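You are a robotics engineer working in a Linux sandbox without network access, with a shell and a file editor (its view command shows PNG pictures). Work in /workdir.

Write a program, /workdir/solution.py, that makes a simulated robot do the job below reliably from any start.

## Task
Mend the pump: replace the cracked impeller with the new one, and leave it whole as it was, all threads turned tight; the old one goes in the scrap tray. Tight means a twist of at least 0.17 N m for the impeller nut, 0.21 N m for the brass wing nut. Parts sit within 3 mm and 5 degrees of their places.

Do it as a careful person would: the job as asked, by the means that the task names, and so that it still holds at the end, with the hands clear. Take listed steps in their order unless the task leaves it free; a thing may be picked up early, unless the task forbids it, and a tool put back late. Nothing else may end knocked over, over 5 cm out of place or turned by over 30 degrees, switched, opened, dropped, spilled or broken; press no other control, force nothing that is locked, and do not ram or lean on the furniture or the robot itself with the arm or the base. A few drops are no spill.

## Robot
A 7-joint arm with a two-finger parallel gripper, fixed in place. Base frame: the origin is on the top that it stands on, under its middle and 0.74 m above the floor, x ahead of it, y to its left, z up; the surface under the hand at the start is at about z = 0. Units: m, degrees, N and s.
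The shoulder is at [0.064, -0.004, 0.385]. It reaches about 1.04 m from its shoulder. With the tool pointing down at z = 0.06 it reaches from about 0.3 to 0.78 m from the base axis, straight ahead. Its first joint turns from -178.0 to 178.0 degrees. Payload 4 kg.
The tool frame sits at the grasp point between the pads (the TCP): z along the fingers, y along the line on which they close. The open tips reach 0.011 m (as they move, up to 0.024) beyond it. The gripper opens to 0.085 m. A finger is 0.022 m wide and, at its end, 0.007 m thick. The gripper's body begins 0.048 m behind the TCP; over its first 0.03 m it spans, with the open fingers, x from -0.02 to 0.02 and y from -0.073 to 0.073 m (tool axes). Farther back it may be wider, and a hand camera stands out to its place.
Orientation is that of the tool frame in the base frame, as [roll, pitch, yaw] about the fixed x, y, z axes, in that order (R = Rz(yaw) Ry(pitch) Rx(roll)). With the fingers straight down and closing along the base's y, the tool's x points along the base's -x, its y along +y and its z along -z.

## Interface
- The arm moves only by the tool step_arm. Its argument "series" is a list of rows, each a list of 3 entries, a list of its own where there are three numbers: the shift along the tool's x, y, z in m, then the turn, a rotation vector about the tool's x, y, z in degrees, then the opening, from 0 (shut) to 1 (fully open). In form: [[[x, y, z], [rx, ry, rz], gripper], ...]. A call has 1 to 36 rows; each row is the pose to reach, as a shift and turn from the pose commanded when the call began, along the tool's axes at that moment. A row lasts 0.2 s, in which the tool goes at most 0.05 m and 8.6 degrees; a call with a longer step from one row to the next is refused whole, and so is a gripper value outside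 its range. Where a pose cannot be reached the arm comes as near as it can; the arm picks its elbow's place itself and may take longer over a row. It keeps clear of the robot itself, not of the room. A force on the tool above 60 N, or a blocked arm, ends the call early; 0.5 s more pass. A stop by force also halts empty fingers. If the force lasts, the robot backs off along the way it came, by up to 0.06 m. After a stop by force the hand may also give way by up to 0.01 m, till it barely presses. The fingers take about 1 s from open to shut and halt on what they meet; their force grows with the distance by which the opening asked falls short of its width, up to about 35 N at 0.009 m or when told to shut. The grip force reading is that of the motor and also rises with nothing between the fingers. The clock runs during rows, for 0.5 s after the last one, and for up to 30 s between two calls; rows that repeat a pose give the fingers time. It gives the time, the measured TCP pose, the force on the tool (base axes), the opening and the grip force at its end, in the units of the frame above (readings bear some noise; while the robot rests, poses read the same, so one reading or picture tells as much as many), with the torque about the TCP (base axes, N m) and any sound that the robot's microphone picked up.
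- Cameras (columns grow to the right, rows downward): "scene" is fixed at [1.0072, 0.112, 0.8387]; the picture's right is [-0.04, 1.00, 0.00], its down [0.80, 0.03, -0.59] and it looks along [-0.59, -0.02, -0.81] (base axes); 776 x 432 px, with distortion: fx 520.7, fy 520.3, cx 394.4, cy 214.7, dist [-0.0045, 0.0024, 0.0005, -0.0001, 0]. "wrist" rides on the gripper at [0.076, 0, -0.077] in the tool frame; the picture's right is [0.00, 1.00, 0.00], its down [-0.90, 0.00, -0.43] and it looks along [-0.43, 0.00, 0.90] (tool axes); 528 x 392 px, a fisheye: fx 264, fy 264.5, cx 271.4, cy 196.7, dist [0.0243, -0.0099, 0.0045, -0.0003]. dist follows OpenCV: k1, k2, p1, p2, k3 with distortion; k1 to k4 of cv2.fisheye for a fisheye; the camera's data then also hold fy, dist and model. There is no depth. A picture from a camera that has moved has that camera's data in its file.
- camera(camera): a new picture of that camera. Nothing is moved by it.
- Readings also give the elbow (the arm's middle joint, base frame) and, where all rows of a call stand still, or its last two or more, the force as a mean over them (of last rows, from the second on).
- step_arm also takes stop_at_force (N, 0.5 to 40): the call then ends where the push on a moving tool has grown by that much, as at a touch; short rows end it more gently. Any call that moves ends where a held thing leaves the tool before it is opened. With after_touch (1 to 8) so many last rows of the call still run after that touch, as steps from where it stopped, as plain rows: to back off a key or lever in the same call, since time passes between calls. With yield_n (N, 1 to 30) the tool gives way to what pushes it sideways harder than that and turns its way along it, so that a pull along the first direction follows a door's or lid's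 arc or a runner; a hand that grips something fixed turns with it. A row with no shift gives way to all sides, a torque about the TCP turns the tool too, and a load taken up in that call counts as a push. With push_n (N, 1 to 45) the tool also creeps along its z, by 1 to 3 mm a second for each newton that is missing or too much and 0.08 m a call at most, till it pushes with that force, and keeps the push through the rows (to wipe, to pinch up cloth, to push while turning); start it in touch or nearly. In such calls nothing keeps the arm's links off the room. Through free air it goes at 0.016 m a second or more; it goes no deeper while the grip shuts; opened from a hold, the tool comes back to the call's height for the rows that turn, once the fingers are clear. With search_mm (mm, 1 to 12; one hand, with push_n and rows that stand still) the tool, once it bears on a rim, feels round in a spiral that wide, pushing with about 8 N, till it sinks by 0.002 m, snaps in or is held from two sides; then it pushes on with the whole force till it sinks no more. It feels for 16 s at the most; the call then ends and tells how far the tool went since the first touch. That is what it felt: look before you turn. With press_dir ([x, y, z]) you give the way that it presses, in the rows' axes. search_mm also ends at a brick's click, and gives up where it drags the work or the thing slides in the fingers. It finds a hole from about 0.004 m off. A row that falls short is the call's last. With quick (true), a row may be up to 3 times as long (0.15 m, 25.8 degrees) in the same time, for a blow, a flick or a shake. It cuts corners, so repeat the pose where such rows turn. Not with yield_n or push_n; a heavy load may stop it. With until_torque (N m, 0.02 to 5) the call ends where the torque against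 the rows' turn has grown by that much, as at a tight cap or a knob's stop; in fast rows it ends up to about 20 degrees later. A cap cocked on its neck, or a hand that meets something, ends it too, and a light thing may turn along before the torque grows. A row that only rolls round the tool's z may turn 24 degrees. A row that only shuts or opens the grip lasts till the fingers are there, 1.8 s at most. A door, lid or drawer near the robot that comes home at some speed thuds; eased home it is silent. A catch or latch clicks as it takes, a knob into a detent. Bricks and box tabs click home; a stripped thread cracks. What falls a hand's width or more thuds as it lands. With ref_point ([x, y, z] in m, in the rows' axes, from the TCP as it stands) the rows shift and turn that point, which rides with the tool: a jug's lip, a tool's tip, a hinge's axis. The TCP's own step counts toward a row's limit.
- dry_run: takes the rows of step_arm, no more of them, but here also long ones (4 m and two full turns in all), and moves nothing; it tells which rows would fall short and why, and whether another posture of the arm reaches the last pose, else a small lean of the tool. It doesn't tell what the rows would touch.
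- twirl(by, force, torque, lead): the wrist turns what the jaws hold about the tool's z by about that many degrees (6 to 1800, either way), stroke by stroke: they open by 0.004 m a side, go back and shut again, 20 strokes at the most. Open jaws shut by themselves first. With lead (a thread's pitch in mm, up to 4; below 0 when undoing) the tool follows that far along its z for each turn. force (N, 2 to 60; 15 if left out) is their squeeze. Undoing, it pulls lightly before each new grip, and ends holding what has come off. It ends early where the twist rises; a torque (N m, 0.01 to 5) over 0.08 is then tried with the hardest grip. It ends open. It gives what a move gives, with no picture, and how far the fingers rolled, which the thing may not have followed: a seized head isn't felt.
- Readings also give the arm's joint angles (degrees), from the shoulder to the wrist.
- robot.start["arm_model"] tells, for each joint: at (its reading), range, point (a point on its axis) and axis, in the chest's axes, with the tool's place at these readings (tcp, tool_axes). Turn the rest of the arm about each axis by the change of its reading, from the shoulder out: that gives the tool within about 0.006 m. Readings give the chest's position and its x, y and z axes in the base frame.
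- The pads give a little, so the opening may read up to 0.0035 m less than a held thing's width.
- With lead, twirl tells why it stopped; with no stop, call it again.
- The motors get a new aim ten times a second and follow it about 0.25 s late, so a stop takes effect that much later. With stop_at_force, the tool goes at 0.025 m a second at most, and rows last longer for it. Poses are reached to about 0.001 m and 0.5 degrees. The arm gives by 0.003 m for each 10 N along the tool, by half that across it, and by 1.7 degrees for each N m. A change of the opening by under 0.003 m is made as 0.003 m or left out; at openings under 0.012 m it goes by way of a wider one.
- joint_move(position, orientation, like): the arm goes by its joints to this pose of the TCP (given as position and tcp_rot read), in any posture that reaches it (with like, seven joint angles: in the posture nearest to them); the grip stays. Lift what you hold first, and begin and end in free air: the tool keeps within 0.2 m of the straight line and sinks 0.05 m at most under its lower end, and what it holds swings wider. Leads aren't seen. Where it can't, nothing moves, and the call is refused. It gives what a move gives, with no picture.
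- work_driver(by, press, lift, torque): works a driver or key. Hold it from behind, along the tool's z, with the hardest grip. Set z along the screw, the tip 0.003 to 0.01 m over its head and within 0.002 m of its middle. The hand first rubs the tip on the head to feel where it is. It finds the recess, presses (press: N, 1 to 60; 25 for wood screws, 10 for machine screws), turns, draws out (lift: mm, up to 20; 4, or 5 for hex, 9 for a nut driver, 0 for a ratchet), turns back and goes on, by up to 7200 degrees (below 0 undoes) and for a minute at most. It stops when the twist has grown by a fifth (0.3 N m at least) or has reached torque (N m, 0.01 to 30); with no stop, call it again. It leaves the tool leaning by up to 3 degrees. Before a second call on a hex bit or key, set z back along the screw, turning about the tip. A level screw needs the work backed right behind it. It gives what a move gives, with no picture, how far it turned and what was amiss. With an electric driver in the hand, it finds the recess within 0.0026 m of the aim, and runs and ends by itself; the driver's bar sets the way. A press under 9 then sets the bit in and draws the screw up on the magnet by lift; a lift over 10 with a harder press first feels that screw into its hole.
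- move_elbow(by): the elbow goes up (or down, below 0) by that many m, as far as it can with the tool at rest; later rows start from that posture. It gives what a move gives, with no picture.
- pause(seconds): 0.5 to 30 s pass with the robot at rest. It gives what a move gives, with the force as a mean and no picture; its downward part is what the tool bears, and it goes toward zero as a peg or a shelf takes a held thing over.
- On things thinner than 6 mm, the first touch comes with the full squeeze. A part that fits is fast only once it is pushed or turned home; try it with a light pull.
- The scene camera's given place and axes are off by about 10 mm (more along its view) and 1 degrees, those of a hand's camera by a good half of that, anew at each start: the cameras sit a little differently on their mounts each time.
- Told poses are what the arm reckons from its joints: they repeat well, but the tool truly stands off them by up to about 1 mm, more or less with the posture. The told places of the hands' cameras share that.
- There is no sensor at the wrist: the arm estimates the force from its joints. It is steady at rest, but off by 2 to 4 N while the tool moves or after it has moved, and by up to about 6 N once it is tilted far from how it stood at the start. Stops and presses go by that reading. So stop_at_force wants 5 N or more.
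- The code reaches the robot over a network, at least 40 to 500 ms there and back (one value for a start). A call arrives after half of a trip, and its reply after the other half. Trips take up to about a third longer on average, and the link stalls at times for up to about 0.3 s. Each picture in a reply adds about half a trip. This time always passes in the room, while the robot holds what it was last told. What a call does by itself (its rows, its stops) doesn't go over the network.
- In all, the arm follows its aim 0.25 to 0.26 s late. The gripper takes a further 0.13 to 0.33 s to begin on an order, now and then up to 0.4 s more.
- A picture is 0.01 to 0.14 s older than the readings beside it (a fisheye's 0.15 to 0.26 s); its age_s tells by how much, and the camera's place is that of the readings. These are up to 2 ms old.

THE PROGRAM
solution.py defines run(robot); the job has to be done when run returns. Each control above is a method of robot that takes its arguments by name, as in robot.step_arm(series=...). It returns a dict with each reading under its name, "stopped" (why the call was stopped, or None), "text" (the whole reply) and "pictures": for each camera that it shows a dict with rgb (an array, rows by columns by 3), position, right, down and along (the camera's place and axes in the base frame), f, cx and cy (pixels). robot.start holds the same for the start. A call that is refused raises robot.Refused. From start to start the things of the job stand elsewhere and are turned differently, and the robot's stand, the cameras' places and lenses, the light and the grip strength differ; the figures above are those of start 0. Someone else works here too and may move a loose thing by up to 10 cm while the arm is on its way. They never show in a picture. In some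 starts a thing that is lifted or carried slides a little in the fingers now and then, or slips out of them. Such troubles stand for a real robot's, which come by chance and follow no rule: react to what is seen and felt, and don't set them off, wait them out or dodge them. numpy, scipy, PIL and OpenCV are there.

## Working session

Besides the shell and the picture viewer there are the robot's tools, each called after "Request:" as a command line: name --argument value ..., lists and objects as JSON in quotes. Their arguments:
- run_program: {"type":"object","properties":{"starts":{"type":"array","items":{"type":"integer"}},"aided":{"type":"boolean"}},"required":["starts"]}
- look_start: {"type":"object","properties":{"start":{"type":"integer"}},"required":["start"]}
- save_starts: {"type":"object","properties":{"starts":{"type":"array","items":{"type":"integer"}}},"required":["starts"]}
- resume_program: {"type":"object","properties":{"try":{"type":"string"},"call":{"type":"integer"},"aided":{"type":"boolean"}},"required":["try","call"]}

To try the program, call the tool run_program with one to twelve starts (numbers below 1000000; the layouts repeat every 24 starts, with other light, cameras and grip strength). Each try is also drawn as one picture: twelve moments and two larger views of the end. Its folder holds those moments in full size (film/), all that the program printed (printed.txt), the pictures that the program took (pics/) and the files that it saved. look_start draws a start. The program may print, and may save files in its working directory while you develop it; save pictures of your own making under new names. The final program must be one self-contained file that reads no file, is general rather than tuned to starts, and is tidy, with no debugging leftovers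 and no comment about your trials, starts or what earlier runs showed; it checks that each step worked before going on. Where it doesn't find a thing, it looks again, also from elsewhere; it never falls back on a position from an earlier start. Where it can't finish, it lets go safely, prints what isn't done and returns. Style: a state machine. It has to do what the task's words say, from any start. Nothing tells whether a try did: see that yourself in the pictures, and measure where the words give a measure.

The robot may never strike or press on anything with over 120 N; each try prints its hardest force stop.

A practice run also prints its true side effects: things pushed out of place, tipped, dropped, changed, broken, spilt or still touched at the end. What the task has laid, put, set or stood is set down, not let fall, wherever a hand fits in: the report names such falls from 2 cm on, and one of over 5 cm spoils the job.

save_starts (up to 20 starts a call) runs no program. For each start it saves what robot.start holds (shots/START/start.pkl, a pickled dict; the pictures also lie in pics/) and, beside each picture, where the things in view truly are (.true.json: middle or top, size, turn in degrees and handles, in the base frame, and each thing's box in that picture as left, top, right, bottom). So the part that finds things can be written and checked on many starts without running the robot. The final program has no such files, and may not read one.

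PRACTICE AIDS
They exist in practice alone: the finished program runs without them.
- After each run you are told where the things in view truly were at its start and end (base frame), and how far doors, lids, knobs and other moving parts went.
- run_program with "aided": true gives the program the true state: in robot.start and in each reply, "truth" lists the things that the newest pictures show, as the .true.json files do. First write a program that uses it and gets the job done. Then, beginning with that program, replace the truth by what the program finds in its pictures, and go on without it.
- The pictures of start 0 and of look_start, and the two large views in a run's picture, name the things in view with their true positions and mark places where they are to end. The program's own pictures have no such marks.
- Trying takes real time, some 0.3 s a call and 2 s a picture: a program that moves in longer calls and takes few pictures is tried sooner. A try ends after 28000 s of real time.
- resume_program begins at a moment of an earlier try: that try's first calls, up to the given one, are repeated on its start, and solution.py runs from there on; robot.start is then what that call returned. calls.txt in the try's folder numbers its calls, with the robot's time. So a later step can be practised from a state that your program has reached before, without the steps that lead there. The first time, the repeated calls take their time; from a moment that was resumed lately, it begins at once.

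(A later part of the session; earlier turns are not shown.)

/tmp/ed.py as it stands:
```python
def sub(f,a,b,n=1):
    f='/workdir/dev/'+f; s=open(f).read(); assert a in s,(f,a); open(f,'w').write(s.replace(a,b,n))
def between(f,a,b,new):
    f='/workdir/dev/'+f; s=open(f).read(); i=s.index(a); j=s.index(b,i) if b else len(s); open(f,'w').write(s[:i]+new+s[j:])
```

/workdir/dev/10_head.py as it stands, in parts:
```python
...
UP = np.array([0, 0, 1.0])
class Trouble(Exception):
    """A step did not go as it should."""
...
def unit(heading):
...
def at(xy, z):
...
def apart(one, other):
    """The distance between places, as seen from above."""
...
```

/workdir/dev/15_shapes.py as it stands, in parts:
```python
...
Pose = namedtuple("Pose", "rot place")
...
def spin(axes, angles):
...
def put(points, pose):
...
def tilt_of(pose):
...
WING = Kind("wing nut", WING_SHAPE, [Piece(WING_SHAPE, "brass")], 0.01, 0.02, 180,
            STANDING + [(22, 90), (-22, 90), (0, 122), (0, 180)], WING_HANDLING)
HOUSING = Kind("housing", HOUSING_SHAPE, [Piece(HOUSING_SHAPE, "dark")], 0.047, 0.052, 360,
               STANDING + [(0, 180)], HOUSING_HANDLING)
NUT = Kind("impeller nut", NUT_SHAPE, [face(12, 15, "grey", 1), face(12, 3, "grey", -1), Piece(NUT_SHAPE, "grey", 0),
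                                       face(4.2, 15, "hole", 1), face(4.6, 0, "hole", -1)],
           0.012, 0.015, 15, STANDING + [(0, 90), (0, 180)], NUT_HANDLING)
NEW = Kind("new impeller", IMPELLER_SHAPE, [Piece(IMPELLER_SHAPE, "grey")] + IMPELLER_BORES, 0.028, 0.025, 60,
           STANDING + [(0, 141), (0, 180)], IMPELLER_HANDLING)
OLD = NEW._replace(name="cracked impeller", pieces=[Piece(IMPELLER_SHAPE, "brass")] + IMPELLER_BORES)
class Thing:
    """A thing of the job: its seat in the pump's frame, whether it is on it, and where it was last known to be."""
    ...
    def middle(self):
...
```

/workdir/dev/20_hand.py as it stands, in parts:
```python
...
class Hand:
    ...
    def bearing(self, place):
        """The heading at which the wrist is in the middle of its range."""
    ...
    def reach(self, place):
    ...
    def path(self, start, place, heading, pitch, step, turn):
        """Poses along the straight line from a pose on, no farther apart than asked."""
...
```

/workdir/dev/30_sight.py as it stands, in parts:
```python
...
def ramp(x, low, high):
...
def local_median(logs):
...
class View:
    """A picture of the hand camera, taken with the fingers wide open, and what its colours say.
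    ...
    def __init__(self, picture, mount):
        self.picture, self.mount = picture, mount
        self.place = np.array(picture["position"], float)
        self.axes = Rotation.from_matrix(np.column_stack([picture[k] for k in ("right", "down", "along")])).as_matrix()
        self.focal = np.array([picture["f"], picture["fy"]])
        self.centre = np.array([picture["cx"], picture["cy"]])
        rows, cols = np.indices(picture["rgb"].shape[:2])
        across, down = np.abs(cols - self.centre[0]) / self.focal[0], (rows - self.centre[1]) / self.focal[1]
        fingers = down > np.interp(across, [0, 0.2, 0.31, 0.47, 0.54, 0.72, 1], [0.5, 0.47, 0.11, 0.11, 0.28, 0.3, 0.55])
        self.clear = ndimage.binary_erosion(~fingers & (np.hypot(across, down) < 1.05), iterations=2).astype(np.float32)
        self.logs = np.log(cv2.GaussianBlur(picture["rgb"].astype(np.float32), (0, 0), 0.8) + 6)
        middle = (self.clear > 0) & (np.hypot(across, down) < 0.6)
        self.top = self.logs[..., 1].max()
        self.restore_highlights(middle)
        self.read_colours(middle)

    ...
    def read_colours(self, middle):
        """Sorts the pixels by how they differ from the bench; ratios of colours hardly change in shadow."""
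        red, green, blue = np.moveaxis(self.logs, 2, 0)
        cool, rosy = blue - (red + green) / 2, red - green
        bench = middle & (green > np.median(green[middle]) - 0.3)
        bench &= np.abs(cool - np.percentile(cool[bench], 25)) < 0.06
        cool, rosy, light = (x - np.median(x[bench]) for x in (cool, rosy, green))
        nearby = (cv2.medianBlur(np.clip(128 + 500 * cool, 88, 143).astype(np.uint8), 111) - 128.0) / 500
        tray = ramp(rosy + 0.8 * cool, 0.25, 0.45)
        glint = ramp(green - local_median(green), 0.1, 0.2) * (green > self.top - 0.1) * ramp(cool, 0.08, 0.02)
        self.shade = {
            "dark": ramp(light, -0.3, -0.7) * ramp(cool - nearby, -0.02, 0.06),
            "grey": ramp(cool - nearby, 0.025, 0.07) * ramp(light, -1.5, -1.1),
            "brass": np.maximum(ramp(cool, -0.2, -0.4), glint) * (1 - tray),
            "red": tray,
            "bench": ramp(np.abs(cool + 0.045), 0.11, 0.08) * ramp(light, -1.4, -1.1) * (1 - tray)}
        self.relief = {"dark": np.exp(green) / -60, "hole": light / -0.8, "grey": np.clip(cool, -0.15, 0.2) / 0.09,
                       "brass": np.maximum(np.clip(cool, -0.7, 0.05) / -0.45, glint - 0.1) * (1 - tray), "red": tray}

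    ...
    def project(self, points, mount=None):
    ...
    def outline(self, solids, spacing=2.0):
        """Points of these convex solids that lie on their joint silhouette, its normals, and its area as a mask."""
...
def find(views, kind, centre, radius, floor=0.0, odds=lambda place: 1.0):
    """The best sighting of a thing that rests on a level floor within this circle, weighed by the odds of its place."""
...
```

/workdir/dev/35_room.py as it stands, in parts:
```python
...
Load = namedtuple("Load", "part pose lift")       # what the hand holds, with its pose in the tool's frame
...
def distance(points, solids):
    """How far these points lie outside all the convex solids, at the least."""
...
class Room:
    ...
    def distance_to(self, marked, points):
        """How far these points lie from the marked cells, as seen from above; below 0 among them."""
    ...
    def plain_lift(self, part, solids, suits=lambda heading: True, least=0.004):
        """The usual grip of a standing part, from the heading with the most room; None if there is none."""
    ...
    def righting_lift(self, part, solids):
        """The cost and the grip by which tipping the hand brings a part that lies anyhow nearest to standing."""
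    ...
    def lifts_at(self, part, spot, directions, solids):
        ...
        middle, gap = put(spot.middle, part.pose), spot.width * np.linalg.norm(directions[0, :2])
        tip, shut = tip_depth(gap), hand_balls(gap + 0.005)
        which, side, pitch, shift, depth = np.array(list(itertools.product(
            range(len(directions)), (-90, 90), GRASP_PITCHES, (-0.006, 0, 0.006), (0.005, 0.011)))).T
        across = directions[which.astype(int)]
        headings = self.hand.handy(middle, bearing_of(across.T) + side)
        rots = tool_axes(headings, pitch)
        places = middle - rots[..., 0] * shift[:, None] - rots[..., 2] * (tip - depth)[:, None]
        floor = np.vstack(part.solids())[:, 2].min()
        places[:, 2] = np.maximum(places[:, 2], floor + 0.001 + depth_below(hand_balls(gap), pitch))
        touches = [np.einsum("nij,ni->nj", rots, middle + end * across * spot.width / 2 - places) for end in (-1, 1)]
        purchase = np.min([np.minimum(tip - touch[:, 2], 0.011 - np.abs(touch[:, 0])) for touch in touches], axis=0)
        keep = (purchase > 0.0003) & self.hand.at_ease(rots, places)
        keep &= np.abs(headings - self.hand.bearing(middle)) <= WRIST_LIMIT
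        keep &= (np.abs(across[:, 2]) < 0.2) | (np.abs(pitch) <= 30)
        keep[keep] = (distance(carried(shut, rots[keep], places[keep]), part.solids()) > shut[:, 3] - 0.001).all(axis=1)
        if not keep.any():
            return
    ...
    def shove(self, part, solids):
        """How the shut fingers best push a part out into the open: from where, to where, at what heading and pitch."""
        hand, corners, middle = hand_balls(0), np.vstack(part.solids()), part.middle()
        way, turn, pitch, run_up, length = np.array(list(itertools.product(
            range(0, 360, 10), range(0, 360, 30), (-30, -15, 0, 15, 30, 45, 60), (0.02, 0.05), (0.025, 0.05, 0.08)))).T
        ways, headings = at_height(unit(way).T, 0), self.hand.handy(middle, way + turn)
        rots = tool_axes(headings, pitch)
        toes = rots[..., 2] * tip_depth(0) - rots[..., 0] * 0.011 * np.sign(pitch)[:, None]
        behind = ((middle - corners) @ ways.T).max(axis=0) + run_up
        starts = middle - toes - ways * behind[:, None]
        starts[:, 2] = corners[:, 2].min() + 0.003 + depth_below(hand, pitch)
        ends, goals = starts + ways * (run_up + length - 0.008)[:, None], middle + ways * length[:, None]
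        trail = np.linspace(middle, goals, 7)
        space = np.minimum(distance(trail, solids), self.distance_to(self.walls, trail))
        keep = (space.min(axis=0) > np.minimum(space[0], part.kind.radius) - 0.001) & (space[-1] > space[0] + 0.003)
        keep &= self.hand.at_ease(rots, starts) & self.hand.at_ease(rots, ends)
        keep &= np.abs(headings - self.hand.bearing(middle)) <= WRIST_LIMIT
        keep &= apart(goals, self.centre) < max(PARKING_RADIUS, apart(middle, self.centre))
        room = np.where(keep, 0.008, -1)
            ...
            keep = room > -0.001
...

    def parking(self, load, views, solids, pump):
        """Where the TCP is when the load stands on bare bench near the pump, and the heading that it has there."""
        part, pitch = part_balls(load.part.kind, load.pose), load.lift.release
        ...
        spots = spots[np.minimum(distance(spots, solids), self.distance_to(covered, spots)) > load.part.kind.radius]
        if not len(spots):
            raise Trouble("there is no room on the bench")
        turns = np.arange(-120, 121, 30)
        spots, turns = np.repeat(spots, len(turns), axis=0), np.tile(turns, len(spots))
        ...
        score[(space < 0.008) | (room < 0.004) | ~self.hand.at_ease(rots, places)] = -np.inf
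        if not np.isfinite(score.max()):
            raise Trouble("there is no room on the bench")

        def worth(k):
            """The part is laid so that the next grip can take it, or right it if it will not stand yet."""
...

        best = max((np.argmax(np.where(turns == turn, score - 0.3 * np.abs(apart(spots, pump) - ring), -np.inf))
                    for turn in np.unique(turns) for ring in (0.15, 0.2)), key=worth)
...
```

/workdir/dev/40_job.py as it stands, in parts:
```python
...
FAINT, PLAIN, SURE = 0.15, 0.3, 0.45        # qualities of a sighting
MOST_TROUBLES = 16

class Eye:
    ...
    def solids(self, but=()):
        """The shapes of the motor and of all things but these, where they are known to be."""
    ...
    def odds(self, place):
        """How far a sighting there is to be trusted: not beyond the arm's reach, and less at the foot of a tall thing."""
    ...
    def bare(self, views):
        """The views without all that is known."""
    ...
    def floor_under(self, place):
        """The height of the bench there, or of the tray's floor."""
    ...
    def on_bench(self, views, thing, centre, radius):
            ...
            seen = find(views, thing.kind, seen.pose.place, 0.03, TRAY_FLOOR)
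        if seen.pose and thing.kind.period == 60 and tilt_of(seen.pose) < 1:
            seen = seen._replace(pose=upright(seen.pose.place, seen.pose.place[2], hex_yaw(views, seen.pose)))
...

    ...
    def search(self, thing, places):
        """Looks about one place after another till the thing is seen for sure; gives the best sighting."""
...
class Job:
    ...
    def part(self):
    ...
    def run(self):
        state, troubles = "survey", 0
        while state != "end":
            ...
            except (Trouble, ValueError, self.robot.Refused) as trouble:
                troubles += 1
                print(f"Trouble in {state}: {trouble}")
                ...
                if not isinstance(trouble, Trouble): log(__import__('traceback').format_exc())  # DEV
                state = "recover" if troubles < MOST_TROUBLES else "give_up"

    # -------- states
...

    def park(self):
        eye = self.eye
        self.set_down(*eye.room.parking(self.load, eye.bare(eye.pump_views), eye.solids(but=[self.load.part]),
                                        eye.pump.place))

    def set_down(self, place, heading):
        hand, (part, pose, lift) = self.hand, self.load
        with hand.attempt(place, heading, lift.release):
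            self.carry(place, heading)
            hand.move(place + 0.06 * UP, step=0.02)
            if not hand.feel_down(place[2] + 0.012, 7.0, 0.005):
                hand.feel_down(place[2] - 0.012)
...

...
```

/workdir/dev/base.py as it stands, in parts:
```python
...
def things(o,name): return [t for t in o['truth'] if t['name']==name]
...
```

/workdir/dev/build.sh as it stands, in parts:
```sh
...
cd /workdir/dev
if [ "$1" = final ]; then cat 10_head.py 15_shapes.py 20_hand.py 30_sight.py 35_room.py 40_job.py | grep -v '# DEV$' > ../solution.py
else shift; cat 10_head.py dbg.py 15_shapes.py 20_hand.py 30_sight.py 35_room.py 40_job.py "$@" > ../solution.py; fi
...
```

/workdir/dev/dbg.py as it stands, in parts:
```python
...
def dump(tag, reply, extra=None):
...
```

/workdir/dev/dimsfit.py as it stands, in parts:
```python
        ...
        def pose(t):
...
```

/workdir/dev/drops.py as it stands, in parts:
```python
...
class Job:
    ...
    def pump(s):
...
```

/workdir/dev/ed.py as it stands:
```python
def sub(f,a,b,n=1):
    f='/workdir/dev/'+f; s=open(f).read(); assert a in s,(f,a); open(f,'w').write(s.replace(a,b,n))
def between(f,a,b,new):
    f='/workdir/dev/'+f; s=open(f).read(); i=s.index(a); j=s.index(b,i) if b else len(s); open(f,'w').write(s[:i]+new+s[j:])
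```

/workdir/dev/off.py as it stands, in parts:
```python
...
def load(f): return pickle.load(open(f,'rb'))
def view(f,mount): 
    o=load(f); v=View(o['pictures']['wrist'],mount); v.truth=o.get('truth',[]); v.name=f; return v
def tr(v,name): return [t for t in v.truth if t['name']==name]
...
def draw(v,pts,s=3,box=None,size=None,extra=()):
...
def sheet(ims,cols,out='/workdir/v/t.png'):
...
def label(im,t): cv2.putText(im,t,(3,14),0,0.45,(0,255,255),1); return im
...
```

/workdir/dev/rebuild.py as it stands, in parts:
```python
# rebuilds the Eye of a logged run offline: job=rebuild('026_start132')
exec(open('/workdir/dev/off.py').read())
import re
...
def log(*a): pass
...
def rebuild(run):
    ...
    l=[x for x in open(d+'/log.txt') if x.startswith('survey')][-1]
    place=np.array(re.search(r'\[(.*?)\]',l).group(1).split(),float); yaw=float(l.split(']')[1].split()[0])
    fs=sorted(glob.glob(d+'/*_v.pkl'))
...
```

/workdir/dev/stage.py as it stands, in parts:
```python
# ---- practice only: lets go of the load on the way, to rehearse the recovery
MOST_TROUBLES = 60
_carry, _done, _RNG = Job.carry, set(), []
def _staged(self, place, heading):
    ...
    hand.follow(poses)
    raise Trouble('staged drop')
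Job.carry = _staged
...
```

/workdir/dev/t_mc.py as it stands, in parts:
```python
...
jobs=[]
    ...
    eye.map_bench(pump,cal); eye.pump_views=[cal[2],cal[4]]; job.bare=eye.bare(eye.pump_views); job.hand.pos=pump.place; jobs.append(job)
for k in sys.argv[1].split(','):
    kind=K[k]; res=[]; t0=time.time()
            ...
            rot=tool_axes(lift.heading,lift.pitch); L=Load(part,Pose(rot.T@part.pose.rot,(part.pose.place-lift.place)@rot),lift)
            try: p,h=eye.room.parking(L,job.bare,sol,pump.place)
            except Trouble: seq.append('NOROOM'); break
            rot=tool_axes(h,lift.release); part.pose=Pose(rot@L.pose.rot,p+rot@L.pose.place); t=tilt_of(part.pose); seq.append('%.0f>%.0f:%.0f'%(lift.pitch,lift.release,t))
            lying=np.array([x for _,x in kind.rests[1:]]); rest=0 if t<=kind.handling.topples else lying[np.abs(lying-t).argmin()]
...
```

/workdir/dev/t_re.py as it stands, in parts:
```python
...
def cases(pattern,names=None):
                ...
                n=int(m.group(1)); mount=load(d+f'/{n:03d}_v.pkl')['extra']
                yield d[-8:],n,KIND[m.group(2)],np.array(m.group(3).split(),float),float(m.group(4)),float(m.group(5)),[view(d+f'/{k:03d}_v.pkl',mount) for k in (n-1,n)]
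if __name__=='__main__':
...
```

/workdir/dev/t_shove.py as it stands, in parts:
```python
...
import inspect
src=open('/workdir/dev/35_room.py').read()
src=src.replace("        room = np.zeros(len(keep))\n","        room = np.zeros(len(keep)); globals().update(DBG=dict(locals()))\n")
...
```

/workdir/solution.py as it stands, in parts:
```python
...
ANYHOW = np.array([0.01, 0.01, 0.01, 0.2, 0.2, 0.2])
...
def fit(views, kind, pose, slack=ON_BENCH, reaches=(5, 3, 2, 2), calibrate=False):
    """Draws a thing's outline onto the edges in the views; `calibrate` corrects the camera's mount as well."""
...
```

```bash
cd /workdir/dev && cat > /tmp/e.py <<'EOF'
exec(open('/workdir/dev/ed.py').read())
sub('40_job.py','''        if seen.pose and thing.kind.period == 60 and''','''        if seen.quality > FAINT and thing is not self.tray:
            leaning = fit(views, thing.kind, seen.pose, ANYHOW, WIDE)
            if leaning.quality > max(seen.quality + 0.2, SURE) and abs(tilt_of(leaning.pose) - tilt_of(seen.pose)) > 10:
                return leaning._replace(quality=leaning.quality * self.odds(leaning.pose.place))
        if seen.pose and thing.kind.period == 60 and''')
sub('35_room.py','''        floor = np.vstack(part.solids())[:, 2].min()
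''','''        floor = max(np.vstack(part.solids())[:, 2].min(), 0)
''')
sub('35_room.py','''corners[:, 2].min() + 0.003''','''max(corners[:, 2].min(), 0) + 0.003''')
sub('35_room.py','''        if not len(spots):
            raise Trouble("there is no room on the bench")
''','''        if not len(spots):
            return None
''')
between('35_room.py','''        if not np.isfinite(score.max()):''','''        def worth''','''        possible = np.flatnonzero(np.isfinite(score))
        if not len(possible):
            return None

''')
between('35_room.py','''        best = max((np.argmax''',None,'''        choices = [np.argmax(np.where(turns == turn, score - 0.3 * np.abs(apart(spots, pump) - ring), -np.inf))
                   for turn in np.unique(turns) for ring in (0.15, 0.2)]
        best = max(choices + list(possible[::len(possible) // 24 + 1]), key=worth)
        return places[best], headings[best]


''')
sub('35_room.py','''and the heading that it has there."""''','''and its heading there; None if there is no room."""''')
between('40_job.py','''    def park(self):''','''    def set_down''','''    def park(self):
        """Sets the load down on the bench; where there is no room to tip it as planned, as it was picked up."""
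        eye, (part, pose, lift) = self.eye, self.load
        for release in (lift.release, lift.pitch):
            self.load = Load(part, pose, lift._replace(release=release))
            spot = eye.room.parking(self.load, eye.bare(eye.pump_views), eye.solids(but=[part]), eye.pump.place)
            if spot:
                return self.set_down(*spot)
        raise Trouble("there is no room on the bench")

''')
sub('40_job.py','''MOST_TROUBLES = 16''','''MOST_TROUBLES, MOST_ALIKE = 24, 6''')
sub('40_job.py','''"survey", 0''','''"survey", []''')
sub('40_job.py','''troubles += 1''','''troubles.append(str(trouble))''')
sub('40_job.py','''                state = "recover" if troubles < MOST_TROUBLES else "give_up"
''','''                hopeless = len(troubles) >= MOST_TROUBLES or troubles[-MOST_ALIKE:] == [str(trouble)] * MOST_ALIKE
                state = "give_up" if hopeless else "recover"
''')
sub('t_mc.py','''            try: p,h=eye.room.parking(L,job.bare,sol,pump.place)
            except Trouble: seq.append('NOROOM'); break
''','''            ph=eye.room.parking(L,job.bare,sol,pump.place)
            if not ph: seq.append('NOROOM'); break
            p,h=ph
''')
sub('stage.py','MOST_TROUBLES = 60','MOST_TROUBLES = 34')
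sub('stage.py',"raise Trouble('staged drop')","raise Trouble('staged drop %d' % key)")
EOF
python3 /tmp/e.py; tail -5 35_room.py | cat -A | cut -c1-60; (OMP_NUM_THREADS=1 timeout 560 python3 t_mc.py wing 64 > /tmp/mc1.txt 2>&1 &  OMP_NUM_THREADS=1 timeout 560 python3 t_mc.py housing,nut 24 > /tmp/mc2.txt 2>&1; wait); cat /tmp/mc1.txt /tmp/mc2.txt
```

```text
                   for turn in np.unique(turns) for ring in 
        best = max(choices + list(possible[::len(possible) /
        return places[best], headings[best]$
$
$
Traceback (most recent call last):
  File "/workdir/dev/t_mc.py", line 11, in <module>
    job=Job(R(load(glob.glob(d+'/001_*.pkl')[0]))); eye=job.eye; eye.mount[:]=m
                   ~~~~~~~~~~~~~~~~~~~~~~~~~^^^
IndexError: list index out of range
Traceback (most recent call last):
  File "/workdir/dev/t_mc.py", line 11, in <module>
    job=Job(R(load(glob.glob(d+'/001_*.pkl')[0]))); eye=job.eye; eye.mount[:]=m
                   ~~~~~~~~~~~~~~~~~~~~~~~~~^^^
IndexError: list index out of range
```

```bash
cd /workdir/dev && ls ../runs | tr '\n' ' '; du -sh ../runs; df -h /workdir | tail -1; python3 - <<'EOF'
s=open('/workdir/dev/t_mc.py').read()
i=s.index("K=dict"); j=s.index("for k in sys.argv")
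s="exec(open('/workdir/dev/rebuild.py').read())\nK=dict(wing=WING,nut=NUT,new=NEW,housing=HOUSING)\nrng=np.random.default_rng(int(sys.argv[3]) if len(sys.argv)>3 else 0)\njobs=[]\nfor d in sorted(glob.glob('/workdir/runs/02[56]_*'))[::3]:\n    job=rebuild(d.split('/')[-1]); job.bare=job.eye.bare(job.eye.pump_views); job.hand.pos=job.eye.pump.place; jobs.append(job)\n"+s[j:]
open('/workdir/dev/t_mc.py','w').write(s)
EOF
(OMP_NUM_THREADS=1 timeout 560 python3 t_mc.py wing 64 > /tmp/mc1.txt 2>&1 &  OMP_NUM_THREADS=1 timeout 560 python3 t_mc.py housing,nut 24 > /tmp/mc2.txt 2>&1; wait); cat /tmp/mc1.txt /tmp/mc2.txt
```

```text
003_start0 004_start0 005_start0 006_start0 007_start0 008_start0 009_start0 010_start0 011_start0 012_start0 013_start0 014_start0 015_start0 016_start0 017_start0 018_start0 019_start1 020_start16 020_start17 020_start2 020_start3 020_start4 020_start5 020_start8 020_start9 021_start10 021_start12 021_start14 021_start16 021_start17 021_start20 021_start22 021_start4 021_start5 021_start6 021_start8 021_start9 022_start100 022_start101 022_start102 022_start103 022_start105 022_start106 022_start107 022_start109 022_start110 022_start111 022_start113 022_start114 023_start0 024_start1 024_start5 024_start8 025_start120 025_start122 025_start123 025_start124 025_start126 025_start127 025_start129 025_start130 025_start131 025_start132 025_start133 025_start134 026_start132 026_start135 026_start136 026_start137 026_start138 026_start139 026_start140 026_start141 026_start142 026_start143 026_start145 026_start149 4.8G	../runs
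/dev/vda        252G  6.3G   75G   8% /
housing 140s stuck 0 / 24
r113 t180 push122/0 15>15:180 -45>90:45 ok
nut 175s stuck 0 / 24
r71 t90 push92/60 -30>0:90 -30>60:0 ok
```

```bash
cd /workdir/dev && (OMP_NUM_THREADS=1 timeout 570 python3 t_mc.py wing 24 1 > /tmp/mc1.txt 2>&1 &  OMP_NUM_THREADS=1 timeout 570 python3 t_mc.py wing 24 2 > /tmp/mc2.txt 2>&1; wait); cat /tmp/mc1.txt /tmp/mc2.txt; sed -n 8,40p ../runs/026_start140/log.txt | cut -c1-170
```

```text
wing 392s stuck 7 / 24
r70 t180 STUCK [n4 reach0.56 ang-33 pang-60 wall0.26] | r73 t90 push92/60 15>0:90 60>-30:0 ok | r73 t90 push92/60 -15>0:90 0>0:90 0>0:90 0>0:90 [n6 reach0.48 ang-40 pang-19 wall0.25] | r74 t90 push37/-30 push92/-30 -15>0:90 -45>45:0 ok | r76 t90 push92/60 push92/30 -15>0:90 0>0:90 0>0:90 [n1 reach0.47 ang-105 pang-122 wall0.25] | r76 t180 push92/30 -45>45:90 -30>60:0 ok | r86 t122 push122/45 -30>60:32 ok | r86 t122 push92/30 30>60:92 -45>45:0 ok | r87 t90 push62/-30 STUCK [n4 reach0.56 ang38 pang10 wall0.17] | r95 t180 push92/-15 -15>60:105 -30>60:0 ok | r98 t90 push92/-30 0>60:30 ok | r99 t90 STUCK [n3 reach0.56 ang7 pang-20 wall0.22] | r101 t180 STUCK [n2 reach0.44 ang-2 pang-31 wall0.26] | r104 t90 60>0:90 0>0:90 0>0:90 0>0:90 0>0:90 [n1 reach0.47 ang-151 pang-168 wall0.21]
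wing 419s stuck 5 / 24
r80 t122 push92/-30 push92/-30 -15>-45:92 60>-30:0 ok | r83 t90 push92/60 45>0:90 0>60:30 ok | r84 t90 push62/60 -15>0:90 0>0:90 0>0:90 0>0:90 [n6 reach0.48 ang-176 pang-155 wall0.22] | r85 t90 -30>0:90 0>0:90 0>0:90 0>0:90 0>0:90 [n1 reach0.47 ang-41 pang-58 wall0.26] | r88 t90 -30>0:90 0>0:90 0>0:90 0>0:90 0>0:90 [n2 reach0.44 ang-46 pang-75 wall0.29] | r90 t90 push92/30 -15>0:90 0>0:90 0>0:90 0>0:90 [n0 reach0.44 ang-70 pang-95 wall0.27] | r99 t90 -15>0:90 0>0:90 0>0:90 0>0:90 0>0:90 [n5 reach0.50 ang97 pang69 wall0.12]
   !! 180.7 heard: thud
TROUBLE strip staged drop 180.7
== recover wing nut 180.7
  pump 0.7887 [ 0.0371 -0.0209] -0.0112
  on pump [0.0, 0.04, 0.07]
  look wing nut [0.2559 0.4374] 0.7565 0.067
  found#13 wing nut [0.2883 0.3685 0.0066] tilt 122 q0.73  ERR [-1.  0. -0.] yaw -1 truetilt 122
  look wing nut [0.2883 0.3685] 0.6822 0.0
  found#15 wing nut [0.2885 0.3687 0.0066] tilt 122 q0.80  ERR [-0.  1. -0.] yaw -2 truetilt 122
  shove [0.3578 0.3936 0.0244] [0.2522 0.3326 0.0244] 97.1263 60.0
  look wing nut [0.1831 0.3068] 0.789 0.0
  found#19 wing nut [0.2358 0.3478 0.0078] tilt 90 q0.79  ERR [-0.  1.  1.] yaw 1 truetilt 90
  righting 90.0 [148.555, 60.0, 0.051, 0.029, -30.0] [0.2512 0.3384 0.0221]
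  grasp wing nut [0.2513 0.3383 0.0221] 88.0384
   !! 281.0 stopped in row 1: the held thing left the tool; the commanded pose is now the measured one
TROUBLE recover the fingers missed the wing nut 281.0
== recover wing nut 281.0
  look wing nut [0.2358 0.3478] 0.8407 0.0
  found#21 wing nut [0.2283 0.3745 0.0078] tilt 90 q0.84  ERR [0. 2. 1.] yaw -3 truetilt 90
  pump 0.7764 [0.0414 0.0486] -0.002
  on pump [0.0, 0.02, 0.04]
  look wing nut [0.2559 0.4374] 0.6793 0.0386
  found#25 wing nut [0.2285 0.3745 0.0078] tilt 90 q0.93  ERR [1. 2. 1.] yaw -2 truetilt 90
  shove [0.2727 0.3504 0.0244] [0.2379 0.3631 0.0244] 71.2714 60.0
  look wing nut [0.1939 0.3871] 0.8096 0.0
  found#27 wing nut [0.2083 0.3778 0.0078] tilt 90 q0.81  ERR [0. 1. 1.] yaw -1 truetilt 90
TROUBLE recover the fingers cannot get at the wing nut 359.9
== recover wing nut 359.9
  look wing nut [0.2083 0.3778] 0.753 0.0
  found#29 wing nut [0.2081 0.3779 0.0078] tilt 90 q0.87  ERR [0. 1. 1.] yaw 2 truetilt 90
  look wing nut [0.2081 0.3779] 0.7662 0.0
  found#31 wing nut [0.208  0.378  0.0078] tilt 90 q0.89  ERR [-0.  1.  1.] yaw 1 truetilt 90
TROUBLE recover the fingers cannot get at the wing nut 381.5
```

```bash
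cd /workdir/dev && cat > t_stuck.py <<'EOF'
exec(open('/workdir/dev/rebuild.py').read())
K=dict(wing=WING,nut=NUT,new=NEW,housing=HOUSING)
rng=np.random.default_rng(int(sys.argv[3]))
jobs=[]
for d in sorted(glob.glob('/workdir/runs/02[56]_*'))[::2]:
    job=rebuild(d.split('/')[-1]); job.hand.pos=job.eye.pump.place; jobs.append(job)
k=sys.argv[1]; kind=K[k]; out=[]; ims=[]; t0=time.time(); N=int(sys.argv[2]); npush=0
for n in range(N):
    job=jobs[n%len(jobs)]; eye=job.eye; pump=eye.pump
    sol=eye.solids(but=[t for t in eye.things if t.kind is NEW or t.kind is OLD or (t.fitted and (k!='wing' or t.kind is WING))])
    part=Thing(kind,np.zeros(3))
    while True:
        turn,tip=kind.rests[rng.integers(len(kind.rests))]; rot=spin('z',rng.uniform(0,360))@spin('zx',[turn,tip])
        r=rng.uniform(0.06,0.09+kind.radius*2); c=pump.place+at(r*unit(rng.uniform(0,360)),0)
        part.pose=Pose(rot,c-rot[:,2]*[1,1,0]*kind.height/2-UP*(np.vstack(kind.shape)@rot[2]).min())
        pts=np.vstack(part.solids())
        if distance(pts,sol).min()>0.002 and eye.room.distance_to(eye.room.walls,pts).min()>0 and not eye.floor_under(c): break
    trail=[part.middle()]; ok=False
    for it in range(5):
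        if (tilt_of(part.pose)<1 and eye.room.plain_lift(part,sol)) or eye.room.righting_lift(part,sol)[1] is not None: ok=True; break
        try: s,e,h,p=eye.room.shove(part,sol)
        except Trouble: break
        npush+=1
        L=np.linalg.norm(e-s); part.pose=part.pose._replace(place=part.pose.place+(e-s)/L*{37:.025,67:.025,62:.05,92:.05,122:.08}[round(L*1000)]); trail.append(part.middle())
    if not ok:
        print(n,'r%.0f t%d reach %.2f pushes %d'%(r*1000,tip,job.hand.reach(c),len(trail)-1))
        im=np.full((260,260,3),255,np.uint8); R_=spin('z',-job.hand.bearing(pump.place))
        P=lambda x:np.round(130-(((np.asarray(x)-pump.place)@R_.T)[...,1::-1])*600).astype(np.int32)
        for x in eye.room.cells[eye.room.walls]: cv2.circle(im,tuple(P(x).tolist()),2,(255,0,0),-1)
        for x in sol: cv2.polylines(im,[cv2.convexHull(P(x))],True,(0,0,0))
        for x in part.solids(): cv2.polylines(im,[cv2.convexHull(P(x))],True,(0,0,255))
        cv2.polylines(im,[P(np.array(trail))],False,(0,160,0)); cv2.putText(im,'%d t%d reach %.2f'%(n,tip,job.hand.reach(c)),(3,14),0,.45,(0,0,0)); ims.append(im)
print('stuck',len(ims),'of',N,'pushes',npush,'%.0fs'%(time.time()-t0))
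if ims: sheet(ims[:12],6,'/workdir/v/t%s.png'%sys.argv[3])
EOF
(OMP_NUM_THREADS=1 timeout 570 python3 t_stuck.py wing 120 1 > /tmp/mc1.txt 2>&1 &  OMP_NUM_THREADS=1 timeout 570 python3 t_stuck.py nut 120 2 > /tmp/mc2.txt 2>&1; wait); cat /tmp/mc1.txt /tmp/mc2.txt
```

```text
12 r70 t180 reach 0.50 pushes 0
18 r98 t180 reach 0.65 pushes 0
23 r73 t90 reach 0.58 pushes 0
32 r71 t90 reach 0.57 pushes 0
48 r69 t0 reach 0.48 pushes 0
51 r90 t180 reach 0.52 pushes 0
76 r68 t0 reach 0.53 pushes 0
78 r78 t90 reach 0.51 pushes 0
102 r79 t90 reach 0.54 pushes 1
118 r71 t90 reach 0.54 pushes 0
stuck 10 of 120 pushes 41 214s
12 r72 t180 reach 0.51 pushes 0
25 r71 t90 reach 0.43 pushes 0
41 r74 t90 reach 0.45 pushes 0
117 r73 t90 reach 0.42 pushes 0
stuck 4 of 120 pushes 6 122s
```

View /workdir/v/t1.png

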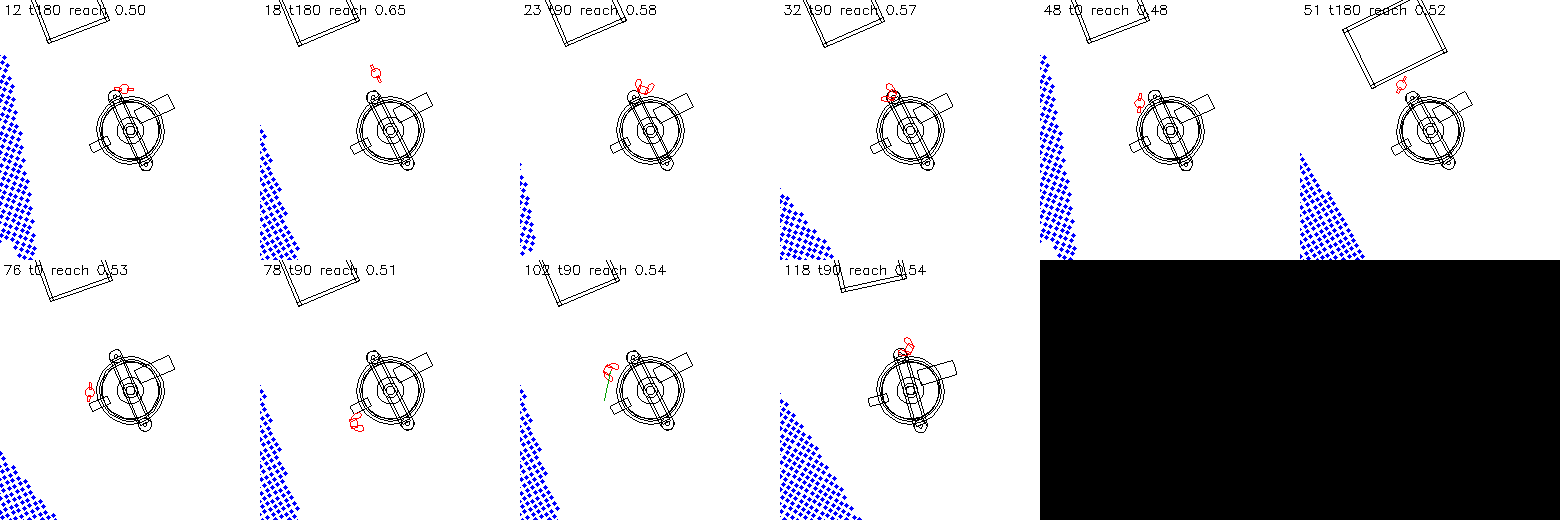

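```bash
cd /workdir/dev && grep -h "found#" ../runs/02[456]*/log.txt | grep "tilt 0 " | sed -E 's/.*found#[0-9]+ ([a-z ]+) \[.*q([0-9.]+).*/\1 \2/' | awk '{q=$NF; $NF=""; n[$0]++; if(q<0.5) l[$0]++; if(q<0.6) m[$0]++} END{for(k in n) print k, n[k], "below .5:", l[k]+0, "below .6:", m[k]+0}'; grep "found#" ../runs/02[456]*/log.txt | grep "tilt 0 q0.[0-4]" | cut -c9-150; cat > /tmp/t.py <<'EOF'
exec(open('/workdir/dev/rebuild.py').read())
ims=[]
for run,n in (('026_start132',60),('026_start132',74),('026_start138',153),('026_start138',155)):
    job=rebuild(run); eye=job.eye; th=eye.things[0]
    l=[x for x in open(f'/workdir/runs/{run}/log.txt') if f'found#{n} ' in x][0]
    c=np.array(re.search(r'\[(.*?)\]',l).group(1).split(),float)
    for t in eye.things[:3]: t.pose=None
    vs=job.views(n-1,n); s=eye.on_bench(vs,th,c,0.05); print(run,n,s.quality,c)
    for v in vs:
        px=v.project(c); pts=v.outline([put(x,s.pose) for x in WING.shape])[0]
        ims.append(draw(v,pts[:0+1],box=(px,22),size=190))
        for ch in (v.shade['brass'],v.relief['brass']):
            w=copy.copy(v); w.picture=dict(v.picture,rgb=np.repeat(np.clip(ch*255,0,255)[...,None],3,2)); ims.append(draw(w,pts,box=(px,22),size=190))
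sheet(ims,6)
EOF
OMP_NUM_THREADS=1 python3 /tmp/t.py
```

```text
impeller nut  74 below .5: 0 below .6: 0
housing  68 below .5: 0 below .6: 0
scrap tray  34 below .5: 12 below .6: 15
cracked impeller  53 below .5: 1 below .6: 2
wing nut  202 below .5: 24 below .6: 44
new impeller  59 below .5: 0 below .6: 0
024_start1/log.txt:  found#11 wing nut [0.4697 0.0251 0.01  ] tilt 0 q0.48  ERR [-0.  0.  0.] yaw -0 truetilt 0
024_start1/log.txt:  found#39 scrap tray [0.712 0.334 0.016] tilt 0 q0.39  ERR [-0.  0. 12.] yaw 1 truetilt None
024_start1/log.txt:  found#57 wing nut [0.4702 0.0253 0.01  ] tilt 0 q0.46  ERR [0. 0. 0.] yaw 1 truetilt 0
024_start1/log.txt:  found#61 wing nut [0.4723 0.0285 0.01  ] tilt 0 q0.49  ERR [0. 0. 0.] yaw -1 truetilt 0
024_start1/log.txt:  found#65 wing nut [0.4722 0.0285 0.01  ] tilt 0 q0.49  ERR [0. 0. 0.] yaw -0 truetilt 0
024_start1/log.txt:  found#71 wing nut [0.4687 0.026  0.01  ] tilt 0 q0.47  ERR [-0.  1.  0.] yaw -0 truetilt 0
024_start1/log.txt:  found#75 wing nut [0.4687 0.026  0.01  ] tilt 0 q0.45  ERR [-0.  1.  0.] yaw -0 truetilt 0
024_start8/log.txt:  found#33 scrap tray [ 0.7385 -0.2684  0.016 ] tilt 0 q0.39  ERR [-1. -1. 12.] yaw 0 truetilt None
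025_start120/log.txt:  found#35 scrap tray [0.6417 0.3322 0.016 ] tilt 0 q0.46  ERR [ 1. -2. 12.] yaw 0 truetilt None
025_start122/log.txt:  found#11 wing nut [0.5116 0.0365 0.01  ] tilt 0 q0.46  ERR [-0. -2.  0.] yaw -1 truetilt 0
025_start122/log.txt:  found#27 scrap tray [0.6774 0.368  0.016 ] tilt 0 q0.48  ERR [ 0. -2. 12.] yaw -0 truetilt None
025_start122/log.txt:  found#71 wing nut [0.5114 0.0364 0.01  ] tilt 0 q0.47  ERR [-1. -2.  0.] yaw -1 truetilt 0
025_start123/log.txt:  found#11 wing nut [0.4495 0.0251 0.01  ] tilt 0 q0.44  ERR [1. 0. 0.] yaw 1 truetilt 0
025_start123/log.txt:  found#27 scrap tray [0.7116 0.3359 0.016 ] tilt 0 q0.48  ERR [-0.  2. 12.] yaw -0 truetilt None
025_start124/log.txt:  found#27 scrap tray [0.6402 0.4051 0.016 ] tilt 0 q0.43  ERR [-1.  0. 12.] yaw -0 truetilt None
025_start126/log.txt:  found#11 wing nut [0.4718 0.0234 0.01  ] tilt 0 q0.41  ERR [ 2. -1.  0.] yaw -2 truetilt 0
025_start127/log.txt:  found#19 wing nut [0.4469 0.0224 0.01  ] tilt 0 q0.45  ERR [-1. -1.  0.] yaw 1 truetilt 0
025_start127/log.txt:  found#35 scrap tray [0.7116 0.3326 0.016 ] tilt 0 q0.40  ERR [-0. -1. 12.] yaw 1 truetilt None
025_start127/log.txt:  found#53 wing nut [0.4471 0.0227 0.01  ] tilt 0 q0.40  ERR [-1. -0.  0.] yaw 2 truetilt 0
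025_start129/log.txt:  found#11 wing nut [0.2847 0.24   0.01  ] tilt 0 q0.41  ERR [ 2.  0. -0.] yaw 0 truetilt 0
025_start129/log.txt:  found#27 scrap tray [0.2934 0.5489 0.016 ] tilt 0 q0.47  ERR [ 0. -0. 12.] yaw 0 truetilt None
025_start129/log.txt:  found#49 wing nut [0.2845 0.2401 0.01  ] tilt 0 q0.32  ERR [1. 0. 0.] yaw 1 truetilt 0
025_start130/log.txt:  found#31 scrap tray [ 0.7395 -0.0643  0.016 ] tilt 0 q0.45  ERR [-1.  3. 12.] yaw -0 truetilt None
025_start132/log.txt:  found#32 scrap tray [0.3163 0.7412 0.016 ] tilt 0 q0.47  ERR [-1.  1. 12.] yaw -1 truetilt None
025_start133/log.txt:  found#11 wing nut [0.4474 0.024  0.01  ] tilt 0 q0.42  ERR [-1.  0.  0.] yaw -1 truetilt 0
025_start133/log.txt:  found#27 scrap tray [0.7126 0.3332 0.016 ] tilt 0 q0.43  ERR [ 1. -1. 12.] yaw -0 truetilt None
025_start134/log.txt:  found#15 wing nut [0.3308 0.3408 0.01  ] tilt 0 q0.49  ERR [-0.  1. -0.] yaw 1 truetilt 0
025_start134/log.txt:  found#19 wing nut [0.3306 0.3409 0.01  ] tilt 0 q0.48  ERR [-0.  1. -0.] yaw 2 truetilt 0
025_start134/log.txt:  found#35 scrap tray [0.3172 0.7396 0.016 ] tilt 0 q0.49  ERR [ 0. -0. 12.] yaw 1 truetilt None
025_start134/log.txt:  found#63 wing nut [0.331  0.3408 0.01  ] tilt 0 q0.41  ERR [-0.  1.  0.] yaw 1 truetilt 0
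026_start132/log.txt:  found#60 wing nut [0.1699 0.3257 0.01  ] tilt 0 q0.34  ERR [-0.  1.  0.] yaw -1 truetilt 0
026_start132/log.txt:  found#74 wing nut [0.1704 0.3262 0.01  ] tilt 0 q0.31  ERR [0. 1. 0.] yaw -2 truetilt 0
026_start132/log.txt:  found#90 wing nut [0.1704 0.3246 0.01  ] tilt 0 q0.32  ERR [ 0. -0.  0.] yaw -1 truetilt 0
026_start138/log.txt:  found#153 wing nut [0.4245 0.0503 0.01  ] tilt 0 q0.37  ERR [-0.  1. -0.] yaw 2 truetilt 0
026_start138/log.txt:  found#155 wing nut [0.4246 0.05   0.01  ] tilt 0 q0.48  ERR [-0.  1.  0.] yaw 1 truetilt 0
026_start138/log.txt:  found#159 wing nut [0.4246 0.0499 0.01  ] tilt 0 q0.48  ERR [-0.  1.  0.] yaw 2 truetilt 0
026_start145/log.txt:  found#53 cracked impeller [0.6065 0.2217 0.0125] tilt 0 q0.46  ERR [ 1.  5. -8.] yaw 7 truetilt 18
026_start132 60 0.45555234 [0.1699 0.3257 0.01  ]
026_start132 74 0.3934716 [0.1704 0.3262 0.01  ]
026_start138 153 0.32980862 [0.4245 0.0503 0.01  ]
026_start138 155 0.36329734 [0.4246 0.05   0.01  ]
```

View /workdir/v/t.png

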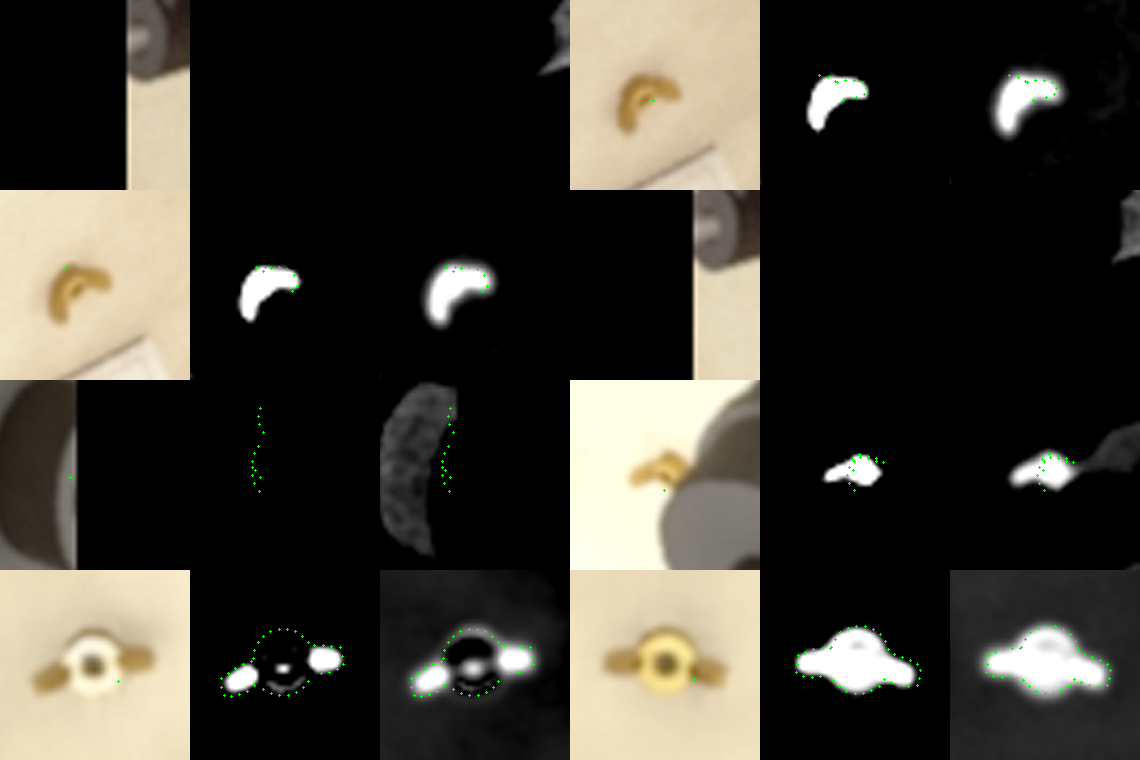

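```bash
cd /workdir/dev && cat > t_w.py <<'EOF'
# quality of wing sightings at every 'look wing nut' pair, against truth
exec(open('/workdir/dev/off.py').read())
import re
P=eval(sys.argv[1]) if len(sys.argv)>1 else {}
cache='/tmp/wcases.pk'
if not os.path.exists(cache):
    C=[]
    for d in sorted(glob.glob('/workdir/runs/02[456]_*')):
        seen=set()
        for l in open(d+'/log.txt'):
            m=re.match(r'  found#(\d+) wing nut \[(.*?)\] tilt (\d+) q([\d.]+)',l)
            if not m: continue
            n=int(m.group(1)); c=np.array(m.group(2).split(),float); key=tuple((c*100).round())
            if c[2]>.03 or key in seen: continue
            for k in range(n,max(n-16,1),-1):
                a,b=load(d+f'/{k-1:03d}_v.pkl'),load(d+f'/{k:03d}_v.pkl')
                if all(np.linalg.norm(np.array(o['pictures']['wrist']['position'])[:2]-c[:2])<.11 for o in (a,b)):
                    seen.add(key); C.append((d[-8:],k,c,float(m.group(3)),a['pictures']['wrist'],b['pictures']['wrist'],b['extra'])); break
    pickle.dump(C,open(cache,'wb'))
C=load(cache); out=[]
for d,k,c,tilt,a,b,mount in C:
    vs=[View(p,mount) for p in (a,b)]; s=find(vs,WING,c,.02)
    e=np.linalg.norm(put([0,0,.01],s.pose)-c)*1000 if s.pose else 99
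    out.append((tilt,s.quality,e,s.pose and tilt_of(s.pose)))
    if e>1.5 or abs(tilt_of(s.pose)-tilt)>3 or s.quality<.42: print(d,k,'q%.2f e%.1f t%d->%d'%(s.quality,e,tilt,tilt_of(s.pose) if s.pose else -1),end=' | ')
o=np.array(out,float); u=o[o[:,0]==0,1]; v=o[o[:,0]>0,1]
print('\nupright',len(u),np.percentile(u,[0,5,25,50]).round(2),'lying',len(v),np.percentile(v,[0,5,25,50]).round(2))
EOF
OMP_NUM_THREADS=1 python3 t_w.py; python3 - <<'EOF'
exec(open('/workdir/dev/ed.py').read())
sub('30_sight.py','''        glint = ramp(green - local_median(green), 0.1, 0.2) * (green > self.top - 0.1) * ramp(cool, 0.08, 0.02)
''','''        brass = ramp(cool, -0.2, -0.4) * (1 - tray)
        glint = ramp(green - local_median(green), 0.04, 0.1) * ramp(cool, 0.08, 0.02)
        glint *= cv2.dilate(cv2.blur(brass, (3, 3)), cv2.getStructuringElement(cv2.MORPH_ELLIPSE, (21, 21)))
''')
sub('30_sight.py','''np.maximum(ramp(cool, -0.2, -0.4), glint) * (1 - tray)''','''np.maximum(brass, glint)''')
sub('30_sight.py','''        self.top = self.logs[..., 1].max()
''','')
EOF
OMP_NUM_THREADS=1 python3 t_w.py
```

```text
start132 54 q0.22 e0.0 t0->0 | start132 84 q0.20 e0.0 t0->0 | start136 79 q0.36 e0.1 t0->0 | start136 81 q0.34 e0.0 t0->0 | start138 143 q0.36 e0.4 t0->0 | start138 167 q0.26 e0.2 t0->0 | start141 123 q0.21 e0.1 t0->0 | start149 17 q0.42 e0.0 t0->0 | start149 111 q0.41 e0.0 t0->0 | 
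upright 86 [0.2  0.34 0.62 0.71] lying 26 [0.55 0.62 0.73 0.79]
start132 54 q0.37 e0.6 t0->0 | start132 84 q0.21 e1.2 t0->0 | start136 79 q0.35 e0.1 t0->0 | start136 81 q0.34 e0.0 t0->0 | start138 167 q0.26 e0.2 t0->0 | start141 123 q0.26 e0.1 t0->0 | start149 111 q0.41 e0.0 t0->0 | 
upright 86 [0.21 0.36 0.7  0.74] lying 26 [0.53 0.58 0.76 0.8 ]
```

```bash
cd /workdir/dev && cat > /tmp/t.py <<'EOF'
exec(open('/workdir/dev/off.py').read())
C=load('/tmp/wcases.pk'); ims=[]
for d,k,c,tilt,a,b,mount in C:
    if (d[-3:],k) not in (('132',54),('132',84),('136',79),('138',167),('141',123),('149',111)): continue
    vs=[View(p,mount) for p in (a,b)]; s=find(vs,WING,c,.02)
    for v in vs:
        px=v.project(c); pts=v.outline([put(x,s.pose) for x in WING.shape])[0]
        ims.append(label(draw(v,pts[:0+1],box=(px,18),size=160),'%s %d'%(d[-3:],k)))
        for ch in (v.shade['brass'],v.relief['brass']):
            w=copy.copy(v); w.picture=dict(v.picture,rgb=np.repeat(np.clip(ch*255,0,255)[...,None],3,2)); ims.append(draw(w,pts,box=(px,18),size=160))
        x,y=v.project(at(c,.01)).round().astype(int); print(d,k,'top',v.picture['rgb'][y-3,x],v.picture['rgb'][y+3,x],'bench',v.picture['rgb'][y-14,x])
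sheet(ims,6)
EOF
OMP_NUM_THREADS=1 python3 /tmp/t.py
```

```text
start132 54 top [194 175 114] [203 180 107] bench [207 184 145]
start132 54 top [209 193 144] [223 211 168] bench [172 149 115]
start132 84 top [225 216 187] [220 211 189] bench [203 179 140]
start132 84 top [203 182 118] [190 165  91] bench [203 181 144]
start136 79 top [71 67 63] [108  86  48] bench [72 69 63]
start136 79 top [131 106  43] [156 122  55] bench [103  89  65]
start138 167 top [71 68 62] [65 62 57] bench [59 54 44]
start138 167 top [128 101  48] [132 100  40] bench [127 112  84]
start141 123 top [27 24 24] [84 75 65] bench [47 41 33]
start141 123 top [186 160  89] [165 134  62] bench [136 120  98]
start149 111 top [60 48 17] [55 41 12] bench [93 90 78]
start149 111 top [54 51 43] [51 51 49] bench [57 54 46]
```

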